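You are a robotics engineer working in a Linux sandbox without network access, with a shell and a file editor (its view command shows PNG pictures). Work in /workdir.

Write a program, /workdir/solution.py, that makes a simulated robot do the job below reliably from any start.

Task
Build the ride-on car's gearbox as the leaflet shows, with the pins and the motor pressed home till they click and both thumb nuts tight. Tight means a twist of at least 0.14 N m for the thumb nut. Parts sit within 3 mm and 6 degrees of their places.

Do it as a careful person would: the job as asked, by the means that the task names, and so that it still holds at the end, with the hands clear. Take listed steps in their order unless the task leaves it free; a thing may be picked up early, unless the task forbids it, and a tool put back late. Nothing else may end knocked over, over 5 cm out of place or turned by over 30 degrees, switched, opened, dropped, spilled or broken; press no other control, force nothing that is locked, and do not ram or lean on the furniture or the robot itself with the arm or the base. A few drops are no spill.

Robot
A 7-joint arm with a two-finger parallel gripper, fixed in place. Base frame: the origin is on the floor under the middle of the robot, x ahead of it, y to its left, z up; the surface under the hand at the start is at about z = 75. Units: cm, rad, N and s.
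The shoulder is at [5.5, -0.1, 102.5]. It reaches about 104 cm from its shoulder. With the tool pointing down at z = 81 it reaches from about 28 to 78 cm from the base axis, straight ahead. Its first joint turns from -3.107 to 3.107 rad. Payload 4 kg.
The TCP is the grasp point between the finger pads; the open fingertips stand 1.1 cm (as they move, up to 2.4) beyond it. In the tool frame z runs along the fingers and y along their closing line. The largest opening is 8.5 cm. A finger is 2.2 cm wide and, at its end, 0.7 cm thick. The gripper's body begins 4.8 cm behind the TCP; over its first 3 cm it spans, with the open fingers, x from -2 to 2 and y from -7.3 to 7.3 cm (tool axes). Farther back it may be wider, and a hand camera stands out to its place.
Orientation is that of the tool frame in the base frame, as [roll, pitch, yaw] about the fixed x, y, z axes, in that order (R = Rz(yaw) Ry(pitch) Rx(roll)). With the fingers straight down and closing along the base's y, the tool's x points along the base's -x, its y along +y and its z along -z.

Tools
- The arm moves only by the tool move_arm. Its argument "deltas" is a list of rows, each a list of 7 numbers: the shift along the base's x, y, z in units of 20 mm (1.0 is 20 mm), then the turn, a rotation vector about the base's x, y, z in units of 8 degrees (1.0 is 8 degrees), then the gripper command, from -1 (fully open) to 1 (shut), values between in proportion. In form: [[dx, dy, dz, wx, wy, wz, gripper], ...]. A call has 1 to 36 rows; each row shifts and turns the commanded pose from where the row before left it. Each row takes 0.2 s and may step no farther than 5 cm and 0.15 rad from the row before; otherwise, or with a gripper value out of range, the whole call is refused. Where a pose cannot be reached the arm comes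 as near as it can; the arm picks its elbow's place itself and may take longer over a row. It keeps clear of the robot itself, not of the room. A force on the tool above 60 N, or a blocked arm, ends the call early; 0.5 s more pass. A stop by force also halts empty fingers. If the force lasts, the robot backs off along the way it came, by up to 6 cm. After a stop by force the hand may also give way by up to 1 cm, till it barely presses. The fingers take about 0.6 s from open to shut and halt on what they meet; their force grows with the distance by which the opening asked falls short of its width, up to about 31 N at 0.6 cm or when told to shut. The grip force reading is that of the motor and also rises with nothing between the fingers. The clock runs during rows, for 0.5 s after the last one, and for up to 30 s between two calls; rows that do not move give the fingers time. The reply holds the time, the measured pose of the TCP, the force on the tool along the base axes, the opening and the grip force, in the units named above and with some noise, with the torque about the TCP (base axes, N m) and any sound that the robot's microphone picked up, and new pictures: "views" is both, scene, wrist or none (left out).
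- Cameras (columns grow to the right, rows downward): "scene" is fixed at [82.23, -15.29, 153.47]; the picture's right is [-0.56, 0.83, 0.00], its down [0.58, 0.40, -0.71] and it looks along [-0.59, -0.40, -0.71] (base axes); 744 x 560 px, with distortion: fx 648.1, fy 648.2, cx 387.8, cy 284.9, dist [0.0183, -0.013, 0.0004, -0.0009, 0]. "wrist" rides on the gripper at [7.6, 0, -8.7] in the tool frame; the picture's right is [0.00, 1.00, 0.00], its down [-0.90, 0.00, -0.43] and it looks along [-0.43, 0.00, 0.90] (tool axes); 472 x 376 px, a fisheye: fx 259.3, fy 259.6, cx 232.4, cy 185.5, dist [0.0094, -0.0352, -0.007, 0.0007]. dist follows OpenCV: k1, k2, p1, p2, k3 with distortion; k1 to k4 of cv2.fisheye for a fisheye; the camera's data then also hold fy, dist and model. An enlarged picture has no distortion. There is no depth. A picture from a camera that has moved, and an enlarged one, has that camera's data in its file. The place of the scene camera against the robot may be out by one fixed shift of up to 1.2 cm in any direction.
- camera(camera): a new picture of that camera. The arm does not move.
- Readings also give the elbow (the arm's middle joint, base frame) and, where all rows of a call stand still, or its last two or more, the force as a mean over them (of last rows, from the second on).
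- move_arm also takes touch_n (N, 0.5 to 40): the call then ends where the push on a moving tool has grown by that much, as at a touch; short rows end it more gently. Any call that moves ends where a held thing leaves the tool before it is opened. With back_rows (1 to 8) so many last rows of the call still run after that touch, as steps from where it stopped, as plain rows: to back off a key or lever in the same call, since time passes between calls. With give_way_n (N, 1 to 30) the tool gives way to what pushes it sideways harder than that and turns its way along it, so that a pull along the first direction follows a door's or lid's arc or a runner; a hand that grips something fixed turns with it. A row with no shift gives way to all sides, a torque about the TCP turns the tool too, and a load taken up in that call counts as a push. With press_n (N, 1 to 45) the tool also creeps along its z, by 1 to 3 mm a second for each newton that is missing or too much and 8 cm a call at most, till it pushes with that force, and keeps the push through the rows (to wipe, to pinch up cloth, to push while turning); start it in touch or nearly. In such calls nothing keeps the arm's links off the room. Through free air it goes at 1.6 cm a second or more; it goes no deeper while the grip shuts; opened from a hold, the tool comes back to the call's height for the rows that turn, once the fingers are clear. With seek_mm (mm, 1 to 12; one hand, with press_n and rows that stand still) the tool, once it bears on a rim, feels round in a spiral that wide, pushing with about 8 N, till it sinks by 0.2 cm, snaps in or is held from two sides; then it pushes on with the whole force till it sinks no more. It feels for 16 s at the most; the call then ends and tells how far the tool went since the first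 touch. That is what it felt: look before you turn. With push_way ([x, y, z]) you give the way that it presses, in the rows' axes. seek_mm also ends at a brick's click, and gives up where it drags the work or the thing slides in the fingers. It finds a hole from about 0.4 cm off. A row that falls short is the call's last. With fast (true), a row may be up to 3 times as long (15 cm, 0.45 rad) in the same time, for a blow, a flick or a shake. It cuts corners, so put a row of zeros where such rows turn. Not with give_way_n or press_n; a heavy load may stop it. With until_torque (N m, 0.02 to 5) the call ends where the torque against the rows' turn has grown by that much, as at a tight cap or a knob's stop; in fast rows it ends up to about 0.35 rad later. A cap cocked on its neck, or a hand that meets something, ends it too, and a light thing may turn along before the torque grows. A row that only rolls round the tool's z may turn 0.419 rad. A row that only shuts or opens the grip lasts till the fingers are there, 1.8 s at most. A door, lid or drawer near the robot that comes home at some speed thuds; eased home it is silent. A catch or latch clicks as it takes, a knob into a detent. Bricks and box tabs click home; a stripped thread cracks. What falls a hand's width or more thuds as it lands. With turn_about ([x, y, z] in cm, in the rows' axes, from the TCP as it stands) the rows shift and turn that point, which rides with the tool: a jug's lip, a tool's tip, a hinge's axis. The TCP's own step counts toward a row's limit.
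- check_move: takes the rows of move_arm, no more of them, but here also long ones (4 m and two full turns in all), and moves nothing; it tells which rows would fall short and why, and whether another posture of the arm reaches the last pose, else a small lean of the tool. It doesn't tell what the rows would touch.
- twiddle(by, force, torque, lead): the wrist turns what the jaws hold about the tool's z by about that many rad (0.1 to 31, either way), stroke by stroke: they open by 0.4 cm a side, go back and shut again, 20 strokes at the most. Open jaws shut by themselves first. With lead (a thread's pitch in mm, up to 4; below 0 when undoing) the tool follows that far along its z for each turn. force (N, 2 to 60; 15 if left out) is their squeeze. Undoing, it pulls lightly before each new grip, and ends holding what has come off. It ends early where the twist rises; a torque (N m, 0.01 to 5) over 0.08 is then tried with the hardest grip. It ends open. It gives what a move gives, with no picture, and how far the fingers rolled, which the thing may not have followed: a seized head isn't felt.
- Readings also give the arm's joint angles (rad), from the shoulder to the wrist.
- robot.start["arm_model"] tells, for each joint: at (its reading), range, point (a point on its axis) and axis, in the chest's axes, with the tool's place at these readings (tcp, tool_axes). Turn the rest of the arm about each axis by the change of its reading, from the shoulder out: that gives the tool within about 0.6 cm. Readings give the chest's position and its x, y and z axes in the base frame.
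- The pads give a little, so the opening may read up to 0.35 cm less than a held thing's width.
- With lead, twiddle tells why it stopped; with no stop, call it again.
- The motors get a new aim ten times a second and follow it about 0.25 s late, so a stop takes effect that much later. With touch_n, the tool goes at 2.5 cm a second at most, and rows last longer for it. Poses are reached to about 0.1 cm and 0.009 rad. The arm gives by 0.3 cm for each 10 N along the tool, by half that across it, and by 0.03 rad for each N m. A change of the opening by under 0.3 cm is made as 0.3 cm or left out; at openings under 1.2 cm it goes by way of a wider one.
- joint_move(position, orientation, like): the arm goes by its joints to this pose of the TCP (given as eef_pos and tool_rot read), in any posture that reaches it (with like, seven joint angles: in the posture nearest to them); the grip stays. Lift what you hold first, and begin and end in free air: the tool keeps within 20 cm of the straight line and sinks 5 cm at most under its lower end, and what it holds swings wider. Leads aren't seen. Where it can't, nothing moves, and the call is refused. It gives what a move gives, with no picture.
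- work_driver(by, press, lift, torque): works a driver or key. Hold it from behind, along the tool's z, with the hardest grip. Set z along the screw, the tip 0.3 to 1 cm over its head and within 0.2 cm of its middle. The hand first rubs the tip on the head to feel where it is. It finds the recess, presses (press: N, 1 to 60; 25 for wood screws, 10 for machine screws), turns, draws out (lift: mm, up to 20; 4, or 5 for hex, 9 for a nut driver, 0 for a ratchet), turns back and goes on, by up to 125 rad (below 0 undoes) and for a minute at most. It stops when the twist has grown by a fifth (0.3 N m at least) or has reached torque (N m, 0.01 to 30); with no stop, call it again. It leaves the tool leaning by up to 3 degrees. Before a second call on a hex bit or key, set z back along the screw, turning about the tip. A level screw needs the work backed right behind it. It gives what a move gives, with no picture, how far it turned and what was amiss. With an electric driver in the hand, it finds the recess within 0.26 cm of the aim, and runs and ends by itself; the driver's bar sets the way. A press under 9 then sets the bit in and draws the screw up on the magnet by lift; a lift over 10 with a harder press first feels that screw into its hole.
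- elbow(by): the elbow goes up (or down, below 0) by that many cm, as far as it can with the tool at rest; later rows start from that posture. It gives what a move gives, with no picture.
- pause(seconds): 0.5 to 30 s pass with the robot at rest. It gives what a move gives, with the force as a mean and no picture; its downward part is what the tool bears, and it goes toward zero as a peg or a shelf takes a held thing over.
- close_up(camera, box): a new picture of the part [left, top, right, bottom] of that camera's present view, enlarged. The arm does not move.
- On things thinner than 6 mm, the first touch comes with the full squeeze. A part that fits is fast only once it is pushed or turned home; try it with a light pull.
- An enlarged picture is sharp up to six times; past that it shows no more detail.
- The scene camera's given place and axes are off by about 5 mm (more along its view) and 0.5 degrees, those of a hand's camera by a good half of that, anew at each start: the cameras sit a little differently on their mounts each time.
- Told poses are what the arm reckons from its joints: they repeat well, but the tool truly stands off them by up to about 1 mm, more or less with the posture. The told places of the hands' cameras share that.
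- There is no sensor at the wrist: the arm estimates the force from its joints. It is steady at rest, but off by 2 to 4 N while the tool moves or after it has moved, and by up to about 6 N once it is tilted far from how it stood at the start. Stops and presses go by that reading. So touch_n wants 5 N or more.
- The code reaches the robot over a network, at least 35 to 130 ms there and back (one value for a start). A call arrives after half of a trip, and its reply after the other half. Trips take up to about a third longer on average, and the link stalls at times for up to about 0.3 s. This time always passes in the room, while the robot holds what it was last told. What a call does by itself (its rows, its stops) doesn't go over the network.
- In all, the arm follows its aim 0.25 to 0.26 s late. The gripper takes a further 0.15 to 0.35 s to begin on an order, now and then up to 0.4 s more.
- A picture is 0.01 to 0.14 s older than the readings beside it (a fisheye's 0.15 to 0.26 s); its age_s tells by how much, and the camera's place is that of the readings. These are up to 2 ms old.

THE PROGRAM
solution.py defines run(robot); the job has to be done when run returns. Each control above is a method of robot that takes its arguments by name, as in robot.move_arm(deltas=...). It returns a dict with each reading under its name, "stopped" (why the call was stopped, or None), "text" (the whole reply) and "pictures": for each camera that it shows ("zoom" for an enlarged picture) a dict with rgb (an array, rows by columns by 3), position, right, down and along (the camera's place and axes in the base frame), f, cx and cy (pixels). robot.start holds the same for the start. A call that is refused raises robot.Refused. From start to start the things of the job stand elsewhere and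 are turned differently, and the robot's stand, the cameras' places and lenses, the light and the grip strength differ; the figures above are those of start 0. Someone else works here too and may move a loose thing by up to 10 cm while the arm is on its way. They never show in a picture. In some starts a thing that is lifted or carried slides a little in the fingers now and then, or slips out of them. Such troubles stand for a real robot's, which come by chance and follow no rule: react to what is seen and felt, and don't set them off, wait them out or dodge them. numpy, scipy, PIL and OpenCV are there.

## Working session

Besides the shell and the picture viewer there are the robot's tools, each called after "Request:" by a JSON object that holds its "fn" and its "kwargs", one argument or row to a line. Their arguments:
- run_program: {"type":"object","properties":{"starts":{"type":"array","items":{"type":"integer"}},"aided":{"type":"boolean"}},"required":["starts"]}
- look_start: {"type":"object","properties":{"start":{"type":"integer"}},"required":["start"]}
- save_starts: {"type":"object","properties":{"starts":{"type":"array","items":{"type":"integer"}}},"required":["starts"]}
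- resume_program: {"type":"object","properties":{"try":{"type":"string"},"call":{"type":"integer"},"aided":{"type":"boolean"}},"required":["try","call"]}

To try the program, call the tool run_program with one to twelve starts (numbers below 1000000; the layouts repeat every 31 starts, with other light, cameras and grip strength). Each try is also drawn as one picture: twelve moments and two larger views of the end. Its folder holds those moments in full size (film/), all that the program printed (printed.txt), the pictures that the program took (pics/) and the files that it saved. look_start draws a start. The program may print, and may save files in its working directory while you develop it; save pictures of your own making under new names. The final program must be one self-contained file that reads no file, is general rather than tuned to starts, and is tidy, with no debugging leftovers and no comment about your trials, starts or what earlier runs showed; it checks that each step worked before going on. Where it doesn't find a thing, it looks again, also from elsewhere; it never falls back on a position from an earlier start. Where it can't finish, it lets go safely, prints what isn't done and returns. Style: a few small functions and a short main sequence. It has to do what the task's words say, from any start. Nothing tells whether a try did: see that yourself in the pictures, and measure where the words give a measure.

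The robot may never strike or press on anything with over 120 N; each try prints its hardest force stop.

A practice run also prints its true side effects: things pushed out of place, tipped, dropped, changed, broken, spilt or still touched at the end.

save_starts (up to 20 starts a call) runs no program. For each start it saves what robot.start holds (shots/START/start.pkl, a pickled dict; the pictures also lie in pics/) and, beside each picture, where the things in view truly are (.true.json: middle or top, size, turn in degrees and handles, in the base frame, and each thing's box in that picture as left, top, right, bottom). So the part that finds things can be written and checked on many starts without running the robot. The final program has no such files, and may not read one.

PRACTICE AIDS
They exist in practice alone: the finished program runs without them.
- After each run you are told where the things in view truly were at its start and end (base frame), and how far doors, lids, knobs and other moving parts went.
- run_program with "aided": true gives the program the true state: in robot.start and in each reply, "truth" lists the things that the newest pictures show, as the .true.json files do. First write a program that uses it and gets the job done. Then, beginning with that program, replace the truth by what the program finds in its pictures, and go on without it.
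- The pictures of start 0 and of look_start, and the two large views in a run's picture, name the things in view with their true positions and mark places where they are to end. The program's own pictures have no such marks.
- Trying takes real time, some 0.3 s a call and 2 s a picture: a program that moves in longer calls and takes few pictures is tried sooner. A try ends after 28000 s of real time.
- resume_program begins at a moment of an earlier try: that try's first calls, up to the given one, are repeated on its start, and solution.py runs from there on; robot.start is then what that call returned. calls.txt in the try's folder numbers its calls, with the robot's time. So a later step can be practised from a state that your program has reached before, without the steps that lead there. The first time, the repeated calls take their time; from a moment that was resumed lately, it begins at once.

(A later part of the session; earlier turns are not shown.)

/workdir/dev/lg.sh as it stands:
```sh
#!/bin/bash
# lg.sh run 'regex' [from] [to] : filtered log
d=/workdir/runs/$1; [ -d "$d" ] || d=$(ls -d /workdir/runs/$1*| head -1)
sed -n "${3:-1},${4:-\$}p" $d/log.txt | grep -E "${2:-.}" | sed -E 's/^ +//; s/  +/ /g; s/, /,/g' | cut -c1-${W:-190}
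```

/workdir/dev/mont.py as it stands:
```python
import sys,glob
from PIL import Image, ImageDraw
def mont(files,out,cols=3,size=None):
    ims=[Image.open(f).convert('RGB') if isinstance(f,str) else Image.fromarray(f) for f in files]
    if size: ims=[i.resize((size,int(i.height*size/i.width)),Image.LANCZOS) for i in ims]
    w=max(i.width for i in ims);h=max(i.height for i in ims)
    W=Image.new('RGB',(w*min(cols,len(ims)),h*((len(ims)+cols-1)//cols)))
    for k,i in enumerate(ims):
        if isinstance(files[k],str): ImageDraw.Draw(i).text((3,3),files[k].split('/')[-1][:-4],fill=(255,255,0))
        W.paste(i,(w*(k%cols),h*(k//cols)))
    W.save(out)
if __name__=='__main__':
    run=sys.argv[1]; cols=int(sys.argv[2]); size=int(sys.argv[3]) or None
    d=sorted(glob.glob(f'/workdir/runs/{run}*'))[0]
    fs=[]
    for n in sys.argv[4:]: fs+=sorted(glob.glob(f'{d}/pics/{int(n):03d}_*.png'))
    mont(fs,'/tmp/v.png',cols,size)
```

Request:
{"fn": "run_program", "kwargs": {
  "starts": [67,81,68,69,70,71,73,77,78,80,93,95],
  "aided": true
}}

```text
start 67: the program ran to its end; ended at 1381 s after 562 calls; force stops 0; side effects: none; picture: runs/025_start67/film.png
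truly, at the start (base frame, cm): output gear middle [34.6, -41.4, 77.4], turned 119.0 degrees; blue gear middle [41.2, -22.7, 76.4], turned -99.0 degrees; orange gear middle [39.5, -50.7, 76.4], turned -36.0 degrees; green gear middle [50.0, -36.5, 77.6], turned -62.0 degrees; gearbox cover middle [88.3, -12.1, 79.0], turned 126.0 degrees; steel pin middle [76.0, -0.8, 79.0], turned -135.0 degrees; steel pin middle [73.6, -3.2, 79.0], turned -135.0 degrees; steel pin middle [71.2, -5.6, 79.0], turned -135.0 degrees; steel pin middle [68.8, -8.0, 79.0], turned -135.0 degrees; thumb nut middle [56.2, -17.9, 77.0], turned 136.0 degrees; thumb nut middle [75.3, -27.9, 77.0], turned 85.0 degrees; drive motor middle [69.8, -39.5, 77.6], turned 117.0 degrees; gearbox case middle [61.8, -23.7, 79.9], turned -135.0 degrees; gearbox job board middle [61.9, -23.7, 77.1], turned -135.0 degrees
truly, at the end (base frame, cm): gearbox cover middle [61.8, -23.8, 81.0], turned -135.0 degrees; thumb nut middle [62.3, -27.7, 82.9], turned 107.0 degrees; thumb nut middle [60.7, -20.5, 82.9], turned 15.0 degrees; drive motor middle [57.1, -28.5, 83.8], turned 65.0 degrees; gearbox case middle [61.8, -23.8, 79.9], turned -135.0 degrees; gearbox job board middle [61.9, -23.7, 77.1], turned -135.0 degrees; test button middle [86.3, -33.9, 77.0], slid to -0.0 (shut 0.0, open 0.3); toy gearbox leaflet middle [69.5, -55.3, 88.3], turned -136.0 degrees; tester spring middle [89.9, -34.0, 77.5], slid to -0.0 (shut 0.0, open 0.3); battery tester middle [89.1, -36.8, 76.5], turned -135.0 degrees; screwdriver middle [92.3, -19.7, 75.8], turned -115.0 degrees
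truly, parts that move: test button slides from 0 (shut) to 3 (open) mm: -0 at the start, -0 to -0 on the way, -0 at the end; tester spring slides from 0 (shut) to 3 (open) mm: -0 at the start, -0 to -0 on the way, -0 at the end; charger switch slides from 0 (shut) to 14 (open) mm: 0 at the start, 0 to 0 on the way, 0 at the end
green gear: it slipped out of the fingers

start 81: the program crashed; ended at 2148 s after 669 calls; force stops 0; side effects: none; picture: runs/025_start81/film.png
truly, at the start (base frame, cm): output gear middle [48.0, -33.3, 77.4], turned 37.0 degrees; blue gear middle [32.9, -40.7, 77.7], turned 53.0 degrees; orange gear middle [27.9, -35.5, 77.7], turned -81.0 degrees; green gear middle [40.8, -44.8, 77.6], turned -137.0 degrees; gearbox cover middle [80.5, -3.8, 78.8], turned 37.0 degrees; steel pin middle [72.5, 2.8, 79.0], turned -135.0 degrees; steel pin middle [70.1, 0.4, 79.0], turned -135.0 degrees; steel pin middle [67.7, -2.0, 79.0], turned -135.0 degrees; steel pin middle [65.3, -4.4, 79.0], turned -135.0 degrees; thumb nut middle [42.1, -19.3, 77.0], turned 49.0 degrees; thumb nut middle [67.9, -9.6, 77.0], turned 53.0 degrees; drive motor middle [65.0, -38.0, 77.9], turned -60.0 degrees
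truly, at the end (base frame, cm): output gear middle [61.7, -16.9, 78.6], turned -67.0 degrees; blue gear middle [59.6, -20.5, 78.9], turned 66.0 degrees; orange gear middle [56.6, -21.0, 79.9], turned -96.0 degrees; green gear middle [54.6, -25.8, 77.9], turned -172.0 degrees; gearbox cover middle [80.5, -3.8, 78.8], turned 37.0 degrees; steel pin middle [55.6, -23.6, 79.3], turned 165.0 degrees; steel pin middle [56.6, -21.0, 79.3], turned 105.0 degrees; steel pin middle [59.6, -20.4, 79.3], turned 105.0 degrees; steel pin middle [61.7, -16.9, 79.3], turned 136.0 degrees; thumb nut middle [42.1, -19.3, 77.0], turned 49.0 degrees; thumb nut middle [68.1, -9.4, 77.0], turned 52.0 degrees; drive motor middle [65.0, -38.0, 77.9], turned -60.0 degrees; gearbox case middle [58.3, -20.2, 79.9], turned -135.0 degrees; gearbox job board middle [58.3, -20.1, 77.1], turned -135.0 degrees; toy gearbox leaflet middle [65.8, -51.7, 88.3], turned -135.0 degrees; test button middle [82.7, -30.4, 77.0], slid to -0.0 (shut 0.0, open 0.3)
truly, parts that move: test button slides from 0 (shut) to 3 (open) mm: -0 at the start, -0 to -0 on the way, -0 at the end
 longer there
Traceback (most recent call last):
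  File "solution.py", line 1649, in run
    try: _run(Rec(robot))
         ~~~~^^^^^^^^^^^^
  File "solution.py", line 1511, in run
    install(cell, cell.to_do[0])
    ~~~~~~~^^^^^^^^^^^^^^^^^^^^^
  File "solution.py", line 1633, in install
    _install(cell, part)
    ~~~~~~~~^^^^^^^^^^^^
  File "solution.py", line 1485, in install
    if attempt(cell, part):
       ~~~~~~~^^^^^^^^^^^^
  File "solution.py", line 1608, in g
    try: r = f(*a, **k)
             ~^^^^^^^^^
  File "solution.py", line 1447, in attempt
    if not find(cell, part):
           ~~~~^^^^^^^^^^^^
  File "solution.py", line 1105, in find
    if part.pose is not None and inspect(cell, part):
                                 ~~~~~~~^^^^^^^^^^^^
  File "solution.py", line 1608, in g
    try: r = f(*a, **k)
             ~^^^^^^^^^
  File "solution.py", line 1075, in inspect
    for view in look(cell, spot, 21 + size / 2, size + 2.5, sides, slant=slant)]
                ~~~~^^^^^^^^^^^^^^^^^^^^^^^^^^^^^^^^^^^^^^^^^^^^^^^^^^^^^^^^^^^
  File "solution.py", line 916, in look
    cell.go(station)
    ~~~~~~~^^^^^^^^^
  File "solution.py", line 873, in go
    self.arm.travel(target, self.obstacles())
    ~~~~~~~~~~~~~~~^^^^^^^^^^^^^^^^^^^^^^^^^^
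  File "solution.py", line 775, in travel
    self.follow([*self.route(target, obstacles), target])
    ~~~~~~~~~~~^^^^^^^^^^^^^^^^^^^^^^^^^^^^^^^^^^^^^^^^^^
  File "solution.py", line 1574, in follow
    r = _follow(self, path, hold, **k); print('       dev', rd(difference(self.aim, self.tool)[:3]), rd(np.degrees(difference(self.aim, self.tool)[3:]), 1), file=DEV['raw'], flush=True); return r
  File "solution.py", line 741, in follow
    self.read(self.robot.move_arm(deltas=np.array(rows).tolist(), **options))
              ~~~~~~~~~~~~~~~~~~~^^^^^^^^^^^^^^^^^^^^^^^^^^^^^^^^^^^^^^^^^^^
  File "solution.py", line 1531, in f
    if DEV['cell'] and (DEV['cell'].arm.reply['clock'] > float(OPT.get('clock', 2800)) or time.time() - DEV['t0'] > float(OPT.get('real', 4800))): raise SystemError('dev cap')
                                                                                                                                                   ^^^^^^^^^^^^^^^^^^^^^^^^^^^^
SystemError: dev cap

start 68: the program crashed; ended at 1203 s after 311 calls; force stops 0; side effects: none; picture: runs/025_start68/film.png
truly, at the start (base frame, cm): output gear middle [46.5, -52.8, 77.4], turned -28.0 degrees; blue gear middle [49.2, -40.4, 77.7], turned 102.0 degrees; orange gear middle [63.7, -47.0, 77.7], turned -109.0 degrees; green gear middle [53.2, -25.0, 77.6], turned -154.0 degrees; gearbox cover middle [96.1, -14.1, 78.6], turned -53.0 degrees; steel pin middle [79.6, -4.3, 79.0], turned -135.0 degrees; steel pin middle [77.1, -6.7, 79.0], turned -135.0 degrees; steel pin middle [74.7, -9.1, 79.0], turned -135.0 degrees; steel pin middle [72.3, -11.5, 79.0], turned -135.0 degrees; thumb nut middle [65.0, -15.3, 77.0], turned -33.0 degrees; thumb nut middle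 [59.9, -20.3, 77.0], turned -176.0 degrees; drive motor middle [42.5, -45.0, 79.7], turned -94.0 degrees; gearbox case middle [65.3, -27.3, 79.9], turned -135.0 degrees; gearbox job board middle [65.4, -27.2, 77.1], turned -135.0 degrees
truly, at the end (base frame, cm): output gear middle [46.5, -52.8, 77.4], turned -28.0 degrees; blue gear middle [49.2, -40.4, 77.7], turned 102.0 degrees; orange gear middle [63.7, -47.0, 77.7], turned -109.0 degrees; green gear middle [53.3, -25.0, 77.6], turned -154.0 degrees; gearbox cover middle [96.1, -14.1, 78.6], turned -53.0 degrees; steel pin middle [79.6, -4.3, 79.0], turned -135.0 degrees; steel pin middle [63.5, -28.1, 79.3], turned -165.0 degrees; steel pin middle [66.6, -27.5, 79.3], turned 135.0 degrees; steel pin middle [68.6, -24.0, 79.3], turned -166.0 degrees; thumb nut middle [65.0, -15.3, 77.0], turned -33.0 degrees; thumb nut middle [59.9, -20.3, 77.0], turned -176.0 degrees; drive motor middle [42.5, -45.0, 79.7], turned -94.0 degrees; gearbox case middle [65.3, -27.3, 79.9], turned -135.0 degrees; gearbox job board middle [65.4, -27.2, 77.1], turned -135.0 degrees; toy gearbox leaflet middle [72.7, -58.4, 88.3], turned -134.0 degrees; test button middle [89.8, -37.5, 77.0], slid to -0.0 (shut 0.0, open 0.3)
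truly, parts that move: test button slides from 0 (shut) to 3 (open) mm: -0 at the start, -0 to -0 on the way, -0 at the end
pin 3: it does not stand in its seat
Traceback (most recent call last):
  File "solution.py", line 1649, in run
    try: _run(Rec(robot))
         ~~~~^^^^^^^^^^^^
  File "solution.py", line 1511, in run
    install(cell, cell.to_do[0])
    ~~~~~~~^^^^^^^^^^^^^^^^^^^^^
  File "solution.py", line 1633, in install
    _install(cell, part)
    ~~~~~~~~^^^^^^^^^^^^
  File "solution.py", line 1485, in install
    if attempt(cell, part):
       ~~~~~~~^^^^^^^^^^^^
  File "solution.py", line 1608, in g
    try: r = f(*a, **k)
             ~^^^^^^^^^
  File "solution.py", line 1447, in attempt
    if not find(cell, part):
           ~~~~^^^^^^^^^^^^
  File "solution.py", line 1104, in find
    for part.pose in whereabouts(cell, part):
                     ~~~~~~~~~~~^^^^^^^^^^^^
  File "solution.py", line 1097, in whereabouts
    shown = look(cell, tile, 30, 11, sides=(-8, 8), slant=.1) if close else facing(views, tile)
            ~~~~^^^^^^^^^^^^^^^^^^^^^^^^^^^^^^^^^^^^^^^^^^^^^
  File "solution.py", line 916, in look
    cell.go(station)
    ~~~~~~~^^^^^^^^^
  File "solution.py", line 873, in go
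    self.arm.travel(target, self.obstacles())
    ~~~~~~~~~~~~~~~^^^^^^^^^^^^^^^^^^^^^^^^^^
  File "solution.py", line 775, in travel
    self.follow([*self.route(target, obstacles), target])
    ~~~~~~~~~~~^^^^^^^^^^^^^^^^^^^^^^^^^^^^^^^^^^^^^^^^^^
  File "solution.py", line 1574, in follow
    r = _follow(self, path, hold, **k); print('       dev', rd(difference(self.aim, self.tool)[:3]), rd(np.degrees(difference(self.aim, self.tool)[3:]), 1), file=DEV['raw'], flush=True); return r
  File "solution.py", line 741, in follow
    self.read(self.robot.move_arm(deltas=np.array(rows).tolist(), **options))
              ~~~~~~~~~~~~~~~~~~~^^^^^^^^^^^^^^^^^^^^^^^^^^^^^^^^^^^^^^^^^^^
  File "solution.py", line 1531, in f
    if DEV['cell'] and (DEV['cell'].arm.reply['clock'] > float(OPT.get('clock', 2800)) or time.time() - DEV['t0'] > float(OPT.get('real', 4800))): raise SystemError('dev cap')
                                                                                                                                                   ^^^^^^^^^^^^^^^^^^^^^^^^^^^^
SystemError: dev cap

start 69: the simulator could not run this start; take another

start 70: the program ran to its end; ended at 1710 s after 647 calls; force stops 0; side effects: none; picture: runs/025_start70/film.png
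truly, at the start (base frame, cm): output gear middle [41.1, -43.3, 77.2], turned 133.0 degrees; blue gear middle [53.3, -2.8, 76.5], turned 130.0 degrees; orange gear middle [49.6, -13.3, 77.7], turned 13.0 degrees; green gear middle [28.6, -32.3, 76.3], turned 118.0 degrees; gearbox cover middle [86.9, 0.8, 78.8], turned 117.0 degrees; steel pin middle [76.0, 6.3, 79.0], turned -135.0 degrees; steel pin middle [73.6, 3.9, 79.0], turned -135.0 degrees; steel pin middle [71.2, 1.5, 79.0], turned -135.0 degrees; steel pin middle [68.8, -0.9, 79.0], turned -135.0 degrees; thumb nut middle [54.1, -25.7, 77.0], turned -176.0 degrees; thumb nut middle [80.8, -22.0, 75.6], turned -44.0 degrees; drive motor middle [40.5, -21.6, 79.7], turned -57.0 degrees; gearbox case middle [61.8, -16.7, 79.9], turned -135.0 degrees; gearbox job board middle [61.9, -16.6, 77.1], turned -135.0 degrees
truly, at the end (base frame, cm): gearbox cover middle [61.9, -16.7, 81.0], turned -135.0 degrees; thumb nut middle [62.3, -20.6, 82.9], turned 17.0 degrees; thumb nut middle [60.7, -13.4, 82.9], turned 141.0 degrees; drive motor middle [57.2, -21.5, 83.8], turned -63.0 degrees; gearbox case middle [61.8, -16.7, 79.9], turned -135.0 degrees; gearbox job board middle [61.9, -16.6, 77.1], turned -135.0 degrees; test button middle [86.3, -26.9, 77.0], slid to -0.0 (shut 0.0, open 0.3); toy gearbox leaflet middle [72.7, -51.7, 88.3], turned -135.0 degrees; battery tester middle [89.1, -29.7, 76.5], turned -135.0 degrees; screwdriver middle [92.3, -12.6, 75.8], turned -115.0 degrees
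truly, parts that move: test button slides from 0 (shut) to 3 (open) mm: -0 at the start, -0 to -0 on the way, -0 at the end
orange gear: it slipped out of the fingers
thumb nut 1: it slipped out of the fingers
thumb nut 1: the hand cannot get at it
thumb nut 2: it slipped out of the fingers

start 71: the program crashed; ended at 2222 s after 704 calls; force stops 0; side effects: gearbox gear3 on the floor; picture: runs/025_start71/film.png
truly, at the start (base frame, cm): output gear middle [45.8, -50.5, 77.4], turned 114.0 degrees; blue gear middle [39.2, -28.0, 77.7], turned 55.0 degrees; orange gear middle [68.0, -31.1, 77.7], turned -113.0 degrees; green gear middle [53.5, -14.9, 77.6], turned 6.0 degrees; gearbox cover middle [87.2, -15.0, 79.0], turned 141.0 degrees; steel pin middle [76.0, -0.8, 79.0], turned -135.0 degrees; steel pin middle [73.6, -3.2, 79.0], turned -135.0 degrees; steel pin middle [71.2, -5.6, 79.0], turned -135.0 degrees; steel pin middle [68.8, -8.0, 79.0], turned -135.0 degrees; thumb nut middle [80.8, -1.4, 77.0], turned -91.0 degrees; thumb nut middle [43.3, -21.1, 76.0], turned -153.0 degrees; drive motor middle [47.9, -36.0, 79.7], turned 153.0 degrees; gearbox case middle [61.8, -23.7, 79.9], turned -135.0 degrees; gearbox job board middle [61.9, -23.7, 77.1], turned -135.0 degrees
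truly, at the end (base frame, cm): output gear middle [65.1, -20.5, 78.6], turned 15.0 degrees; blue gear middle [63.1, -24.1, 78.9], turned -164.0 degrees; orange gear middle [60.0, -24.6, 79.9], turned -163.0 degrees; gearbox cover middle [87.2, -15.0, 79.0], turned 141.0 degrees; steel pin middle [59.1, -27.2, 79.3], turned 151.0 degrees; steel pin middle [60.0, -24.6, 79.4], turned 137.0 degrees; steel pin middle [63.1, -24.0, 79.3], turned 105.0 degrees; steel pin middle [65.1, -20.5, 79.3], turned 149.0 degrees; thumb nut middle [80.8, -1.4, 77.0], turned -91.0 degrees; thumb nut middle [43.3, -21.1, 76.0], turned -153.0 degrees; drive motor middle [47.9, -36.0, 79.7], turned 153.0 degrees; gearbox case middle [61.8, -23.8, 79.9], turned -135.0 degrees; gearbox job board middle [61.9, -23.7, 77.1], turned -135.0 degrees
truly, parts that move: test button slides from 0 (shut) to 3 (open) mm: -0 at the start, -0 to -0 on the way, -0 at the end; tester spring slides from 0 (shut) to 3 (open) mm: -0 at the start, -0 to -0 on the way, -0 at the end
output gear: it slipped out of the fingers
blue gear: it slipped out of the fingers
blue gear: it is no longer there
blue gear: the hand cannot get at it
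blue gear: the hand cannot get at it
blue gear: the hand cannot get at it
green gear: it slipped out of the fingers
green gear: it is no longer there
Traceback (most recent call last):
  File "solution.py", line 1649, in run
    try: _run(Rec(robot))
         ~~~~^^^^^^^^^^^^
  File "solution.py", line 1511, in run
    install(cell, cell.to_do[0])
    ~~~~~~~^^^^^^^^^^^^^^^^^^^^^
  File "solution.py", line 1633, in install
    _install(cell, part)
    ~~~~~~~~^^^^^^^^^^^^
  File "solution.py", line 1485, in install
    if attempt(cell, part):
       ~~~~~~~^^^^^^^^^^^^
  File "solution.py", line 1608, in g
    try: r = f(*a, **k)
             ~^^^^^^^^^
  File "solution.py", line 1447, in attempt
    if not find(cell, part):
           ~~~~^^^^^^^^^^^^
  File "solution.py", line 1105, in find
    if part.pose is not None and inspect(cell, part):
                                 ~~~~~~~^^^^^^^^^^^^
  File "solution.py", line 1608, in g
    try: r = f(*a, **k)
             ~^^^^^^^^^
  File "solution.py", line 1075, in inspect
    for view in look(cell, spot, 21 + size / 2, size + 2.5, sides, slant=slant)]
                ~~~~^^^^^^^^^^^^^^^^^^^^^^^^^^^^^^^^^^^^^^^^^^^^^^^^^^^^^^^^^^^
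  File "solution.py", line 917, in look
    views += cell.arm.zoom('wrist', target, half)
             ~~~~~~~~~~~~~^^^^^^^^^^^^^^^^^^^^^^^
  File "solution.py", line 1566, in zoom
    vs = _zoom(self, name, target, half)
  File "solution.py", line 825, in zoom
    picture = self.robot.close_up(camera=name, box=np.r_[low, high].astype(int).tolist())['pictures']['zoom']
              ~~~~~~~~~~~~~~~~~~~^^^^^^^^^^^^^^^^^^^^^^^^^^^^^^^^^^^^^^^^^^^^^^^^^^^^^^^^
  File "solution.py", line 1531, in f
    if DEV['cell'] and (DEV['cell'].arm.reply['clock'] > float(OPT.get('clock', 2800)) or time.time() - DEV['t0'] > float(OPT.get('real', 4800))): raise SystemError('dev cap')
                                                                                                                                                   ^^^^^^^^^^^^^^^^^^^^^^^^^^^^
SystemError: dev cap

start 73: the program ran to its end; ended at 1175 s after 346 calls; force stops 0; side effects: none; picture: runs/025_start73/film.png
truly, at the start (base frame, cm): output gear middle [5.6, -57.1, 77.4], turned -42.0 degrees; blue gear middle [39.7, -57.7, 77.7], turned -93.0 degrees; orange gear middle [45.7, -32.5, 77.7], turned 144.0 degrees; green gear middle [18.2, -41.7, 77.6], turned -58.0 degrees; gearbox cover middle [63.3, -52.7, 78.8], turned 89.0 degrees; steel pin middle [63.2, -39.3, 79.0], turned 180.0 degrees; steel pin middle [59.8, -39.3, 79.0], turned 180.0 degrees; steel pin middle [56.4, -39.3, 79.0], turned 180.0 degrees; steel pin middle [53.0, -39.3, 79.0], turned 180.0 degrees; thumb nut middle [55.6, -60.4, 76.0], turned -122.0 degrees; thumb nut middle [35.8, -31.7, 77.0], turned -130.0 degrees; drive motor middle [4.4, -35.3, 79.7], turned 144.0 degrees; gearbox case middle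 [36.9, -45.5, 79.9], turned 180.0 degrees; gearbox job board middle [37.0, -45.5, 77.1], turned 180.0 degrees
truly, at the end (base frame, cm): output gear middle [34.6, -43.1, 81.5], turned 9.0 degrees; orange gear middle [45.7, -32.5, 77.7], turned 144.0 degrees; green gear middle [18.2, -41.7, 77.6], turned -58.0 degrees; gearbox cover middle [63.3, -52.7, 78.8], turned 89.0 degrees; steel pin middle [32.5, -46.0, 79.3], turned -165.0 degrees; steel pin middle [41.6, -45.5, 79.3], turned 136.0 degrees; thumb nut middle [55.6, -60.5, 76.0], turned -122.0 degrees; thumb nut middle [35.8, -31.7, 77.0], turned -130.0 degrees; drive motor middle [4.4, -35.3, 79.7], turned 144.0 degrees; toy gearbox leaflet middle [20.0, -73.0, 88.3], turned 180.0 degrees; gearbox case middle [36.9, -45.5, 79.9], turned -180.0 degrees; gearbox job board middle [37.0, -45.5, 77.1], turned 180.0 degrees
truly, parts that move: test button slides from 0 (shut) to 3 (open) mm: -0 at the start, -0 to -0 on the way, -0 at the end; tester spring slides from 0 (shut) to 3 (open) mm: -0 at the start, -0 to -0 on the way, -0 at the end
output gear: it slipped out of the fingers
output gear: it is no longer there
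output gear: the fingers missed it
output gear: the arm did not get there
output gear: the arm did not get there
output gear: the arm did not get there
output gear: the arm did not get there
output gear: the arm did not get there
output gear: the arm did not get there
output gear: the arm did not get there
Stopped: the output gear is not in place. Not done: output gear, blue gear, orange gear, green gear, cover, thumb nut 1, thumb nut 2, motor

start 77: the program ran to its end; ended at 1579 s after 608 calls; force stops 0; side effects: none; picture: runs/025_start77/film.png
truly, at the start (base frame, cm): output gear middle [6.4, -32.9, 77.4], turned -90.0 degrees; blue gear middle [2.1, -52.3, 76.4], turned 8.0 degrees; orange gear middle [23.2, -36.0, 77.7], turned 107.0 degrees; green gear middle [18.7, -58.6, 77.6], turned 153.0 degrees; gearbox cover middle [60.0, -60.3, 79.0], turned 165.0 degrees; steel pin middle [63.2, -39.3, 79.0], turned 180.0 degrees; steel pin middle [59.8, -39.3, 79.0], turned 180.0 degrees; steel pin middle [56.4, -39.3, 79.0], turned 180.0 degrees; steel pin middle [53.0, -39.3, 79.0], turned 180.0 degrees; thumb nut middle [43.1, -36.7, 77.0], turned -126.0 degrees; thumb nut middle [55.9, -30.0, 76.1], turned -180.0 degrees; drive motor middle [12.2, -58.3, 79.7], turned -20.0 degrees; gearbox case middle [36.9, -45.5, 79.9], turned 180.0 degrees; toy gearbox leaflet middle [20.0, -73.0, 88.3], turned 180.0 degrees; gearbox job board middle [37.0, -45.5, 77.1], turned 180.0 degrees
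truly, at the end (base frame, cm): gearbox cover middle [36.9, -45.5, 81.0], turned 180.0 degrees; thumb nut middle [38.4, -42.4, 82.9], turned -140.0 degrees; thumb nut middle [34.5, -48.6, 82.9], turned 101.0 degrees; drive motor middle [30.2, -45.6, 83.8], turned 4.0 degrees; gearbox case middle [36.8, -45.5, 79.9], turned -180.0 degrees; gearbox job board middle [37.0, -45.5, 77.1], turned 180.0 degrees; toy gearbox leaflet middle [20.0, -73.0, 88.3], turned 180.0 degrees; test button middle [47.0, -70.0, 77.0], slid to -0.0 (shut 0.0, open 0.3); battery tester middle [47.0, -74.0, 76.5], turned 180.0 degrees; screwdriver middle [61.3, -64.3, 75.8], turned -160.0 degrees
truly, parts that move: test button slides from 0 (shut) to 3 (open) mm: -0 at the start, -0 to -0 on the way, -0 at the end; tester spring slides from 0 (shut) to 3 (open) mm: -0 at the start, -0 to -0 on the way, -0 at the end; tester needle turns from 0 (shut) to 85 (open) degrees: 0 at the start, 0 to 0 on the way, 0 at the end; charger switch slides from 0 (shut) to 14 (open) mm: 0 at the start, 0 to 0 on the way, 0 at the end
pin 4: it slipped out of the fingers
green gear: it slipped out of the fingers
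cover: it slipped out of the fingers

start 78: the program ran to its end; ended at 1749 s after 540 calls; force stops 0; side effects: none; picture: runs/025_start78/film.png
truly, at the start (base frame, cm): output gear middle [69.7, -29.4, 77.4], turned -55.0 degrees; blue gear middle [61.0, -41.3, 77.7], turned 124.0 degrees; orange gear middle [47.8, -22.9, 77.7], turned 132.0 degrees; green gear middle [32.9, -43.3, 76.3], turned -21.0 degrees; gearbox cover middle [79.6, -15.8, 78.8], turned 142.0 degrees; steel pin middle [76.0, -0.8, 79.0], turned -135.0 degrees; steel pin middle [73.6, -3.2, 79.0], turned -135.0 degrees; steel pin middle [71.2, -5.6, 79.0], turned -135.0 degrees; steel pin middle [68.8, -8.0, 79.0], turned -135.0 degrees; thumb nut middle [73.8, 6.3, 77.0], turned 8.0 degrees; thumb nut middle [88.0, 0.2, 75.6], turned 60.0 degrees; drive motor middle [47.4, -37.5, 79.7], turned 110.0 degrees; gearbox case middle [61.8, -23.7, 79.9], turned -135.0 degrees; gearbox job board middle [61.9, -23.7, 77.1], turned -135.0 degrees
truly, at the end (base frame, cm): output gear middle [65.1, -20.3, 78.6], turned -53.0 degrees; blue gear middle [63.1, -23.9, 78.9], turned -97.0 degrees; orange gear middle [51.7, -18.6, 77.8], turned -8.0 degrees; green gear middle [32.9, -43.3, 76.3], turned -21.0 degrees; gearbox cover middle [79.6, -15.8, 78.8], turned 142.0 degrees; steel pin middle [59.1, -27.1, 79.3], turned 165.0 degrees; steel pin middle [60.0, -24.5, 79.3], turned 136.0 degrees; steel pin middle [63.1, -23.9, 79.3], turned 111.0 degrees; steel pin middle [65.1, -20.4, 79.3], turned 149.0 degrees; thumb nut middle [73.8, 6.3, 77.0], turned 8.0 degrees; thumb nut middle [88.0, 0.2, 75.6], turned 60.0 degrees; drive motor middle [47.4, -37.5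, 79.7], turned 110.0 degrees; gearbox case middle [61.8, -23.7, 79.9], turned -135.0 degrees; gearbox job board middle [61.9, -23.7, 77.1], turned -135.0 degrees; toy gearbox leaflet middle [69.2, -55.3, 88.3], turned -135.0 degrees
truly, parts that move: test button slides from 0 (shut) to 3 (open) mm: -0 at the start, -0 to -0 on the way, -0 at the end
blue gear: it slipped out of the fingers
orange gear: it slipped out of the fingers
orange gear: it is no longer there
orange gear: it is no longer there
orange gear: it is no longer there
orange gear: it is no longer there
orange gear: it is no longer there
orange gear: it is no longer there
orange gear: it is no longer there
orange gear: it is no longer there
orange gear: the fingers missed it
Stopped: the orange gear is not in place. Not done: orange gear, green gear, cover, thumb nut 1, thumb nut 2, motor

start 80: the program ran to its end; ended at 1989 s after 729 calls; force stops 0; side effects: none; picture: runs/025_start80/film.png
truly, at the start (base frame, cm): output gear middle [-1.5, -55.3, 77.3], turned 23.0 degrees; blue gear middle [37.8, -34.8, 76.5], turned -29.0 degrees; orange gear middle [11.0, -46.8, 77.7], turned 34.0 degrees; green gear middle [4.3, -37.2, 77.6], turned 106.0 degrees; gearbox cover middle [57.4, -59.7, 79.0], turned 94.0 degrees; steel pin middle [58.2, -44.3, 79.0], turned 180.0 degrees; steel pin middle [54.8, -44.3, 79.0], turned 180.0 degrees; steel pin middle [51.4, -44.3, 79.0], turned 180.0 degrees; steel pin middle [48.0, -44.3, 79.0], turned 180.0 degrees; thumb nut middle [56.5, -40.8, 77.0], turned 55.0 degrees; thumb nut middle [58.5, -35.0, 75.6], turned 141.0 degrees; drive motor middle [2.7, -64.0, 79.7], turned 122.0 degrees; gearbox case middle [31.9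, -50.5, 79.9], turned 180.0 degrees; gearbox job board middle [32.0, -50.5, 77.1], turned 180.0 degrees
truly, at the end (base frame, cm): gearbox cover middle [31.9, -50.6, 81.0], turned -180.0 degrees; thumb nut middle [29.5, -53.6, 82.9], turned -85.0 degrees; thumb nut middle [33.5, -47.4, 82.9], turned 143.0 degrees; drive motor middle [25.2, -50.6, 83.8], turned 166.0 degrees; gearbox case middle [31.9, -50.5, 79.9], turned -180.0 degrees; gearbox job board middle [32.0, -50.5, 77.1], turned 180.0 degrees; toy gearbox leaflet middle [15.0, -78.0, 88.3], turned 180.0 degrees; test button middle [42.0, -75.0, 77.0], slid to -0.0 (shut 0.0, open 0.3); battery tester middle [42.0, -79.0, 76.5], turned 180.0 degrees; screwdriver middle [56.3, -69.3, 75.8], turned -160.0 degrees
truly, parts that move: test button slides from 0 (shut) to 3 (open) mm: -0 at the start, -0 to -0 on the way, -0 at the end; tester spring slides from 0 (shut) to 3 (open) mm: -0 at the start, -0 to -0 on the way, -0 at the end; charger switch slides from 0 (shut) to 14 (open) mm: 0 at the start, 0 to 0 on the way, 0 at the end
output gear: it slipped out of the fingers
orange gear: it slipped out of the fingers
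thumb nut 2: it slipped out of the fingers
thumb nut 2: it does not stand in its seat
thumb nut 2: it is not tight

start 93: the program crashed; ended at 2272 s after 764 calls; force stops 0; side effects: gearbox nut1 on the floor; picture: runs/025_start93/film.png
truly, at the start (base frame, cm): output gear middle [3.8, -67.6, 77.4], turned 161.0 degrees; blue gear middle [-2.8, -44.1, 76.5], turned 141.0 degrees; orange gear middle [13.7, -45.1, 77.7], turned 161.0 degrees; green gear middle [13.9, -55.6, 77.6], turned -42.0 degrees; gearbox cover middle [60.7, -61.4, 78.8], turned 93.0 degrees; steel pin middle [58.2, -49.3, 79.0], turned 180.0 degrees; steel pin middle [54.8, -49.3, 79.0], turned 180.0 degrees; steel pin middle [51.4, -49.3, 79.0], turned 180.0 degrees; steel pin middle [48.0, -49.3, 79.0], turned 180.0 degrees; thumb nut middle [30.7, -46.4, 77.0], turned -28.0 degrees; thumb nut middle [46.2, -41.7, 77.0], turned -146.0 degrees; drive motor middle [51.0, -66.9, 79.7], turned 54.0 degrees
truly, at the end (base frame, cm): gearbox cover middle [31.9, -55.5, 81.0], turned 180.0 degrees; thumb nut middle [30.7, -46.4, 77.0], turned -28.0 degrees; drive motor middle [51.0, -66.9, 79.7], turned 54.0 degrees; test button middle [42.0, -80.0, 77.0], slid to -0.0 (shut 0.0, open 0.3); tester spring middle [44.5, -82.6, 77.5], slid to -0.0 (shut 0.0, open 0.3); battery tester middle [42.0, -84.0, 76.5], turned 180.0 degrees; gearbox case middle [31.9, -55.5, 79.9], turned 180.0 degrees; gearbox job board middle [32.0, -55.5, 77.1], turned 180.0 degrees; toy gearbox leaflet middle [15.2, -83.2, 88.3], turned -180.0 degrees; screwdriver middle [56.5, -75.0, 75.8], turned -173.0 degrees; rechargeable battery middle [43.3, -98.0, 75.9], turned -174.0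 degrees; green box lid middle [42.9, -99.7, 77.8], turned to -0.0 degrees (shut 0.0, open 115.0); charger switch middle [59.4, -90.0, 77.9], slid to 0.0 (shut 0.0, open 1.4); rechargeable battery middle [42.9, -100.0, 75.9], turned -174.0 degrees; green box middle [43.0, -100.0, 76.1], turned -174.0 degrees; battery charger middle [57.0, -93.0, 76.9], turned 180.0 degrees
truly, parts that move: test button slides from 0 (shut) to 3 (open) mm: -0 at the start, -0 to -0 on the way, -0 at the end; charger switch slides from 0 (shut) to 14 (open) mm: 0 at the start, 0 to 0 on the way, 0 at the end; tester spring slides from 0 (shut) to 3 (open) mm: -0 at the start, -0 to -0 on the way, -0 at the end; tester needle turns from 0 (shut) to 85 (open) degrees: 0 at the start, 0 to 0 on the way, 0 at the end; green box lid turns from 0 (shut) to 115 (open) degrees: -0 at the start, -0 to -0 on the way, -0 at the end
robot_link.py", line 74, in <module>
  File "solution.py", line 1649, in run
    try: _run(Rec(robot))
         ~~~~^^^^^^^^^^^^
  File "solution.py", line 1511, in run
    install(cell, cell.to_do[0])
    ~~~~~~~^^^^^^^^^^^^^^^^^^^^^
  File "solution.py", line 1633, in install
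    _install(cell, part)
    ~~~~~~~~^^^^^^^^^^^^
  File "solution.py", line 1485, in install
    if attempt(cell, part):
       ~~~~~~~^^^^^^^^^^^^
  File "solution.py", line 1608, in g
    try: r = f(*a, **k)
             ~^^^^^^^^^
  File "solution.py", line 1447, in attempt
    if not find(cell, part):
           ~~~~^^^^^^^^^^^^
  File "solution.py", line 1105, in find
    if part.pose is not None and inspect(cell, part):
                                 ~~~~~~~^^^^^^^^^^^^
  File "solution.py", line 1608, in g
    try: r = f(*a, **k)
             ~^^^^^^^^^
  File "solution.py", line 1075, in inspect
    for view in look(cell, spot, 21 + size / 2, size + 2.5, sides, slant=slant)]
                ~~~~^^^^^^^^^^^^^^^^^^^^^^^^^^^^^^^^^^^^^^^^^^^^^^^^^^^^^^^^^^^
  File "solution.py", line 916, in look
    cell.go(station)
    ~~~~~~~^^^^^^^^^
  File "solution.py", line 873, in go
    self.arm.travel(target, self.obstacles())
    ~~~~~~~~~~~~~~~^^^^^^^^^^^^^^^^^^^^^^^^^^
  File "solution.py", line 781, in travel
    self.glide(target)
    ~~~~~~~~~~^^^^^^^^
  File "solution.py", line 756, in glide
    return self.follow([nudged(self.aim, part * change) for part in eased(change, step)], **options)
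           ~~~~~~~~~~~^^^^^^^^^^^^^^^^^^^^^^^^^^^^^^^^^^^^^^^^^^^^^^^^^^^^^^^^^^^^^^^^^^^^^^^^^^^^^^
  File "solution.py", line 1574, in follow
    r = _follow(self, path, hold, **k); print('       dev', rd(difference(self.aim, self.tool)[:3]), rd(np.degrees(difference(self.aim, self.tool)[3:]), 1), file=DEV['raw'], flush=True); return r
  File "solution.py", line 741, in follow
    self.read(self.robot.move_arm(deltas=np.array(rows).tolist(), **options))
              ~~~~~~~~~~~~~~~~~~~^^^^^^^^^^^^^^^^^^^^^^^^^^^^^^^^^^^^^^^^^^^
  File "solution.py", line 1531, in f
    if DEV['cell'] and (DEV['cell'].arm.reply['clock'] > float(OPT.get('clock', 2800)) or time.time() - DEV['t0'] > float(OPT.get('real', 4800))): raise SystemError('dev cap')
                                                                                                                                                   ^^^^^^^^^^^^^^^^^^^^^^^^^^^^
SystemError: dev cap

start 95: the program ran to its end; ended at 1306 s after 456 calls; force stops 0; side effects: gearbox gear1 on the floor; picture: runs/025_start95/film.png
truly, at the start (base frame, cm): output gear middle [47.7, -53.0, 77.4], turned 43.0 degrees; blue gear middle [40.1, -23.5, 76.4], turned 90.0 degrees; orange gear middle [51.6, -35.1, 77.7], turned -157.0 degrees; green gear middle [33.4, -30.2, 76.3], turned 89.0 degrees; gearbox cover middle [86.5, -17.2, 79.0], turned -29.0 degrees; steel pin middle [76.0, -0.8, 79.0], turned -135.0 degrees; steel pin middle [73.6, -3.2, 79.0], turned -135.0 degrees; steel pin middle [71.2, -5.6, 79.0], turned -135.0 degrees; steel pin middle [68.8, -8.0, 79.0], turned -135.0 degrees; thumb nut middle [49.4, -18.3, 77.0], turned 60.0 degrees; thumb nut middle [75.5, -5.5, 77.0], turned -90.0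 degrees; drive motor middle [77.3, -26.4, 79.7], turned 35.0 degrees; gearbox case middle [61.8, -23.7, 79.9], turned -135.0 degrees
truly, at the end (base frame, cm): output gear middle [65.2, -20.4, 78.6], turned -46.0 degrees; orange gear middle [51.6, -35.1, 77.7], turned -157.0 degrees; green gear middle [33.4, -30.2, 76.3], turned 89.0 degrees; gearbox cover middle [86.5, -17.2, 79.0], turned -29.0 degrees; steel pin middle [59.1, -27.1, 79.3], turned 168.0 degrees; steel pin middle [60.0, -24.5, 79.3], turned 136.0 degrees; steel pin middle [63.1, -24.0, 79.3], turned 90.0 degrees; steel pin middle [65.2, -20.4, 79.3], turned 152.0 degrees; thumb nut middle [49.4, -18.3, 77.0], turned 60.0 degrees; thumb nut middle [75.5, -5.5, 77.0], turned -90.0 degrees; drive motor middle [77.3, -26.4, 79.7], turned 35.0 degrees; toy gearbox leaflet middle [68.8, -54.7, 88.3], turned -133.0 degrees; gearbox case middle [61.8, -23.7, 79.9], turned -135.0 degrees; gearbox job board middle [61.9, -23.7, 77.1], turned -135.0 degrees; test button middle [86.3, -33.9, 77.0], slid to -0.0 (shut 0.0, open 0.3); battery tester middle [89.1, -36.8, 76.5], turned -135.0 degrees
truly, parts that move: test button slides from 0 (shut) to 3 (open) mm: -0 at the start, -0 to -0 on the way, -0 at the end
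blue gear: it slipped out of the fingers
blue gear: it is no longer there
blue gear: it is no longer there
blue gear: it is no longer there
blue gear: it is no longer there
blue gear: the arm did not get there
blue gear: the arm did not get there
blue gear: the arm did not get there
blue gear: the arm did not get there
blue gear: the arm did not get there
Stopped: the blue gear is not in place. Not done: blue gear, orange gear, green gear, cover, thumb nut 1, thumb nut 2, motor
```

```bash
cd /workdir; R='choose_grasp|pick|=====|SETBACK|check|inspect|!|lower|gap|drag|set_down|DROP|end,'; W=200 dev/lg.sh 025_start68 "fit|search|$R" | awk '/===== pin 3/{f=1} f' | grep -v 'attempt SET' | head -42
```

```text
223 #100 ===== pin 3
242 #107 search55 pin 3 [103,105,107] score 1.18 [-22.97,-6.22,-0.11] t0.0 y165.8 0.2s
242 #107 fit56 [103,105,107] pin 3 d[-0.02,-0.02,-0.01] r0.5 a[1.04,1.18,1.31]
242 #107 fit57 [103,105,107] pin 3 d[-0.01,-0.01,0.01] r0.0 a[1.05,1.16,1.32]
242 #107 inspect True pin 3 [-22.97,-6.21,-0.11] t0.1 y-161.2 ERR@107 [0.2,-0.0,-0.1] tilt 0/0 
242 #107 choose_grasp pin 3 cost 0.94 lean 12 slant 12 w 0.5 at [0.32,-0.09,5.9] twist 39 
247 #109 fit58 [109] pin 3 d[-0.02,0.02,-0.0] r0.0 a[0.95]
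255 #112 pick w 0.48 hand [-0.98,-0.0,5.85] ax [0.208,0.0,-0.978] 
259 #114 fit59 [114] case d[-0.02,0.03,0.0] r0.0 a[0.48]
259 #115 fit60 [115] pin 3 d[0.0,0.01,0.0] r0.0 a[0.24]
259 #115 fit61 [115] pin 3 d[-0.01,0.0,-0.0] r0.3 a[0.19]
262 #118 fit62 [118] case d[0.0,-0.0,0.0] r0.0 a[0.67] | scene d[-0.04,0.02,0.0] r0.0
262 #118 fit63 [114,117,118] pin 3 d[0.02,-0.0,-0.01] r0.1 a[0.17,0.04,0.0] | case d[0.01,0.0,0.0] r0.0 a[0.48,0.52,0.68] | scene d[-0.0,-0.01,0.01] r0.0
262 #118 fit64 [114,117,118] pin 3 d[0.0,-0.0,-0.01] r0.1 a[0.19,0.09,0.0] | case d[-0.0,-0.0,0.01] r0.0 a[0.48,0.53,0.68] | scene d[0.0,-0.0,0.0] r0.0
262 #118 measure_gap hand [-0.97,0.01,5.82] ax [0.212,0.005,-0.977] ERR@118 [0.1,-0.0,-0.0] tilt 0/0 
271 #127 lower 0.37 of 0.30 off [-0.02,-0.03] lag 0.01 F [1.7,-1.2,1.0] 
275 #131 ! heard: snap
276 #131 lower 1.93 of 2.15 off [0.1,-0.02] lag 0.65 F [-1.7,0.2,8.7] CLICK 
281 #136 fit65 [136] case d[-0.0,-0.0,0.0] r0.0 a[0.8] | scene d[-0.01,0.0,0.0] r0.0
281 #136 fit66 [135,136] pin 3 d[-0.01,-0.06,-0.0] r0.2 a[0.12,0.2] | case d[0.01,-0.07,0.0] r0.1 a[0.47,0.79] | scene d[0.07,0.0,-0.0] r0.0
281 #136 fit67 [135,136] pin 3 d[0.01,-0.0,0.0] r0.1 a[0.12,0.2] | case d[-0.0,-0.0,0.0] r0.0 a[0.46,0.79] | scene d[0.0,-0.0,-0.0] r0.0
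281 #136 check SETBACK it does not stand in its seat
303 #146 search68 pin 3 [142,144,146] score 0.65 [1.78,-0.72,1.79] t0.0 y-49.3 0.2s
303 #146 search69 pin 3 [142,144,146] score -0.05 [0.59,2.17,0.2] t90.0 y-114.0 2.0s
303 #146 search70 pin 3 [142,144,146] score 0.42 [1.68,-0.62,-0.07] t0.0 y-34.3 0.2s
303 #146 search71 pin 3 [142,144,146] score 0.29 [4.31,-4.21,0.49] t90.0 y162.3 2.4s
303 #146 search72 pin 3 [142,144,146] score 0.71 [1.78,-0.72,0.17] t0.0 y-22.8 0.2s
303 #146 search73 pin 3 [142,144,146] score 0.00 [2.84,1.22,-1.2] t90.0 y-47.6 1.0s
303 #146 search74 pin 3 [142,144,146] score 0.00 [0.79,-0.53,-1.54] t0.0 y-6.9 0.2s
303 #146 search75 pin 3 [142,144,146] score 0.11 [5.28,2.18,1.54] t90.0 y-140.9 5.4s
303 #146 search76 pin 3 [142,144,146] score 0.65 [1.78,-0.72,1.11] t0.1 y-5.7 0.4s
303 #146 search77 pin 3 [142,144,146] score 0.79 [1.86,-0.77,0.05] t1.9 y147.4 10.6s
303 #146 search78 pin 3 [142,144,146] score 0.47 [1.85,-0.73,1.9] t3.5 y162.8 12.4s
303 #146 fit79 [142,144,146] pin 3 d[0.01,-0.0,-0.05] r0.2 a[0.5,0.78,0.73]
303 #146 fit80 [142,144,146] pin 3 d[0.01,-0.01,0.01] r0.0 a[0.47,0.73,0.74]
303 #146 inspect True pin 3 [1.78,-0.72,1.75] t0.0 y-20.1 ERR@146 [0.1,-0.0,1.5] tilt 0/0 
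346 #157 search81 pin 3 [153,155,157] score 0.47 [1.81,-0.71,1.72] t0.0 y-49.7 0.2s
346 #157 search82 pin 3 [153,155,157] score -0.15 [4.42,-3.37,0.19] t90.0 y-176.0 3.5s
346 #157 search83 pin 3 [153,155,157] score 0.80 [1.81,-0.71,0.09] t0.0 y-18.7 0.4s
346 #157 search84 pin 3 [153,155,157] score 0.24 [4.22,-4.31,0.5] t90.0 y162.7 4.3s
346 #157 search85 pin 3 [153,155,157] score 0.82 [1.8,-0.72,0.2] t0.0 y-37.8 0.4s
346 #157 search86 pin 3 [153,155,157] score 0.00 [2.85,1.2,-1.2] t90.0 y-47.6 1.8s
```

```bash
cd /workdir; python3 dev/off.py 5 260 025_start68 61 64 67 80; R='choose_grasp|pick|=====|SETBACK|check|inspect|!|lower|gap|drag|set_down|DROP|end,'; W=200 dev/lg.sh 025_start68 "$R|fit.*pin" | awk '{n=substr($2,2)+0} n>=146 && n<215' | grep -v 'attempt SET' | head -30; W=200 dev/lg.sh 025_start68 "search" | awk '{n=substr($2,2)+0} n==157' 
```

```text
303 #146 fit79 [142,144,146] pin 3 d[0.01,-0.0,-0.05] r0.2 a[0.5,0.78,0.73]
303 #146 fit80 [142,144,146] pin 3 d[0.01,-0.01,0.01] r0.0 a[0.47,0.73,0.74]
303 #146 inspect True pin 3 [1.78,-0.72,1.75] t0.0 y-20.1 ERR@146 [0.1,-0.0,1.5] tilt 0/0 
346 #157 inspect False pin 3 [1.81,-0.71,1.72] t0.0 y-49.7 ERR@157 [0.1,-0.1,1.5] tilt 0/0 
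384 #163 inspect False pin 3 [-21.88,-7.6,1.55] t90.0 y-178.0 ERR@163 [-2.4,-0.3,-1.0] tilt 90/0 
466 #177 inspect False pin 3 [-20.14,-4.38,1.55] t90.0 y-170.1 ERR@177 [-1.6,-3.6,-1.0] tilt 90/0 
500 #183 inspect False pin 3 [-14.96,-7.58,1.54] t90.0 y-177.2 ERR@183 [-7.3,-5.2,-1.0] tilt 90/0 
538 #190 fit230 [185,187,190] pin 3 d[0.02,-0.01,-0.04] r0.4 a[0.52,0.81,0.71]
538 #190 fit231 [185,187,190] pin 3 d[0.01,-0.01,-0.02] r0.0 a[0.49,0.78,0.68]
538 #190 inspect True pin 3 [1.77,-0.74,1.75] t0.1 y-38.6 ERR@190 [0.1,-0.0,1.5] tilt 0/0 
581 #200 fit243 [196,198,200] pin 3 d[0.01,-0.0,-0.08] r0.3 a[0.11,0.74,0.65]
581 #200 fit244 [196,198,200] pin 3 d[0.02,-0.01,-0.05] r0.0 a[0.22,0.71,0.71]
581 #200 inspect True pin 3 [1.79,-0.73,1.87] t0.1 y-21.3 ERR@200 [0.1,-0.0,1.6] tilt 0/0 
626 #211 inspect False pin 3 [1.8,-0.71,0.21] t0.0 y-30.7 ERR@211 [0.1,-0.1,-0.1] tilt 0/0 
346 #157 search81 pin 3 [153,155,157] score 0.47 [1.81,-0.71,1.72] t0.0 y-49.7 0.2s
346 #157 search82 pin 3 [153,155,157] score -0.15 [4.42,-3.37,0.19] t90.0 y-176.0 3.5s
346 #157 search83 pin 3 [153,155,157] score 0.80 [1.81,-0.71,0.09] t0.0 y-18.7 0.4s
346 #157 search84 pin 3 [153,155,157] score 0.24 [4.22,-4.31,0.5] t90.0 y162.7 4.3s
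346 #157 search85 pin 3 [153,155,157] score 0.82 [1.8,-0.72,0.2] t0.0 y-37.8 0.4s
346 #157 search86 pin 3 [153,155,157] score 0.00 [2.85,1.2,-1.2] t90.0 y-47.6 1.8s
346 #157 search87 pin 3 [153,155,157] score 0.00 [1.85,0.39,-1.54] t0.0 y-6.9 0.3s
346 #157 search88 pin 3 [153,155,157] score 0.14 [4.13,1.4,1.55] t90.0 y-95.6 7.4s
346 #157 search89 pin 3 [153,155,157] score 0.50 [1.81,-0.71,1.21] t0.1 y-22.5 0.8s
346 #157 search90 pin 3 [153,155,157] score 0.84 [1.76,-1.06,0.16] t4.2 y83.0 21.4s
346 #157 search91 pin 3 [153,155,157] score 0.51 [1.86,-0.59,1.95] t4.0 y-110.0 20.3s
```

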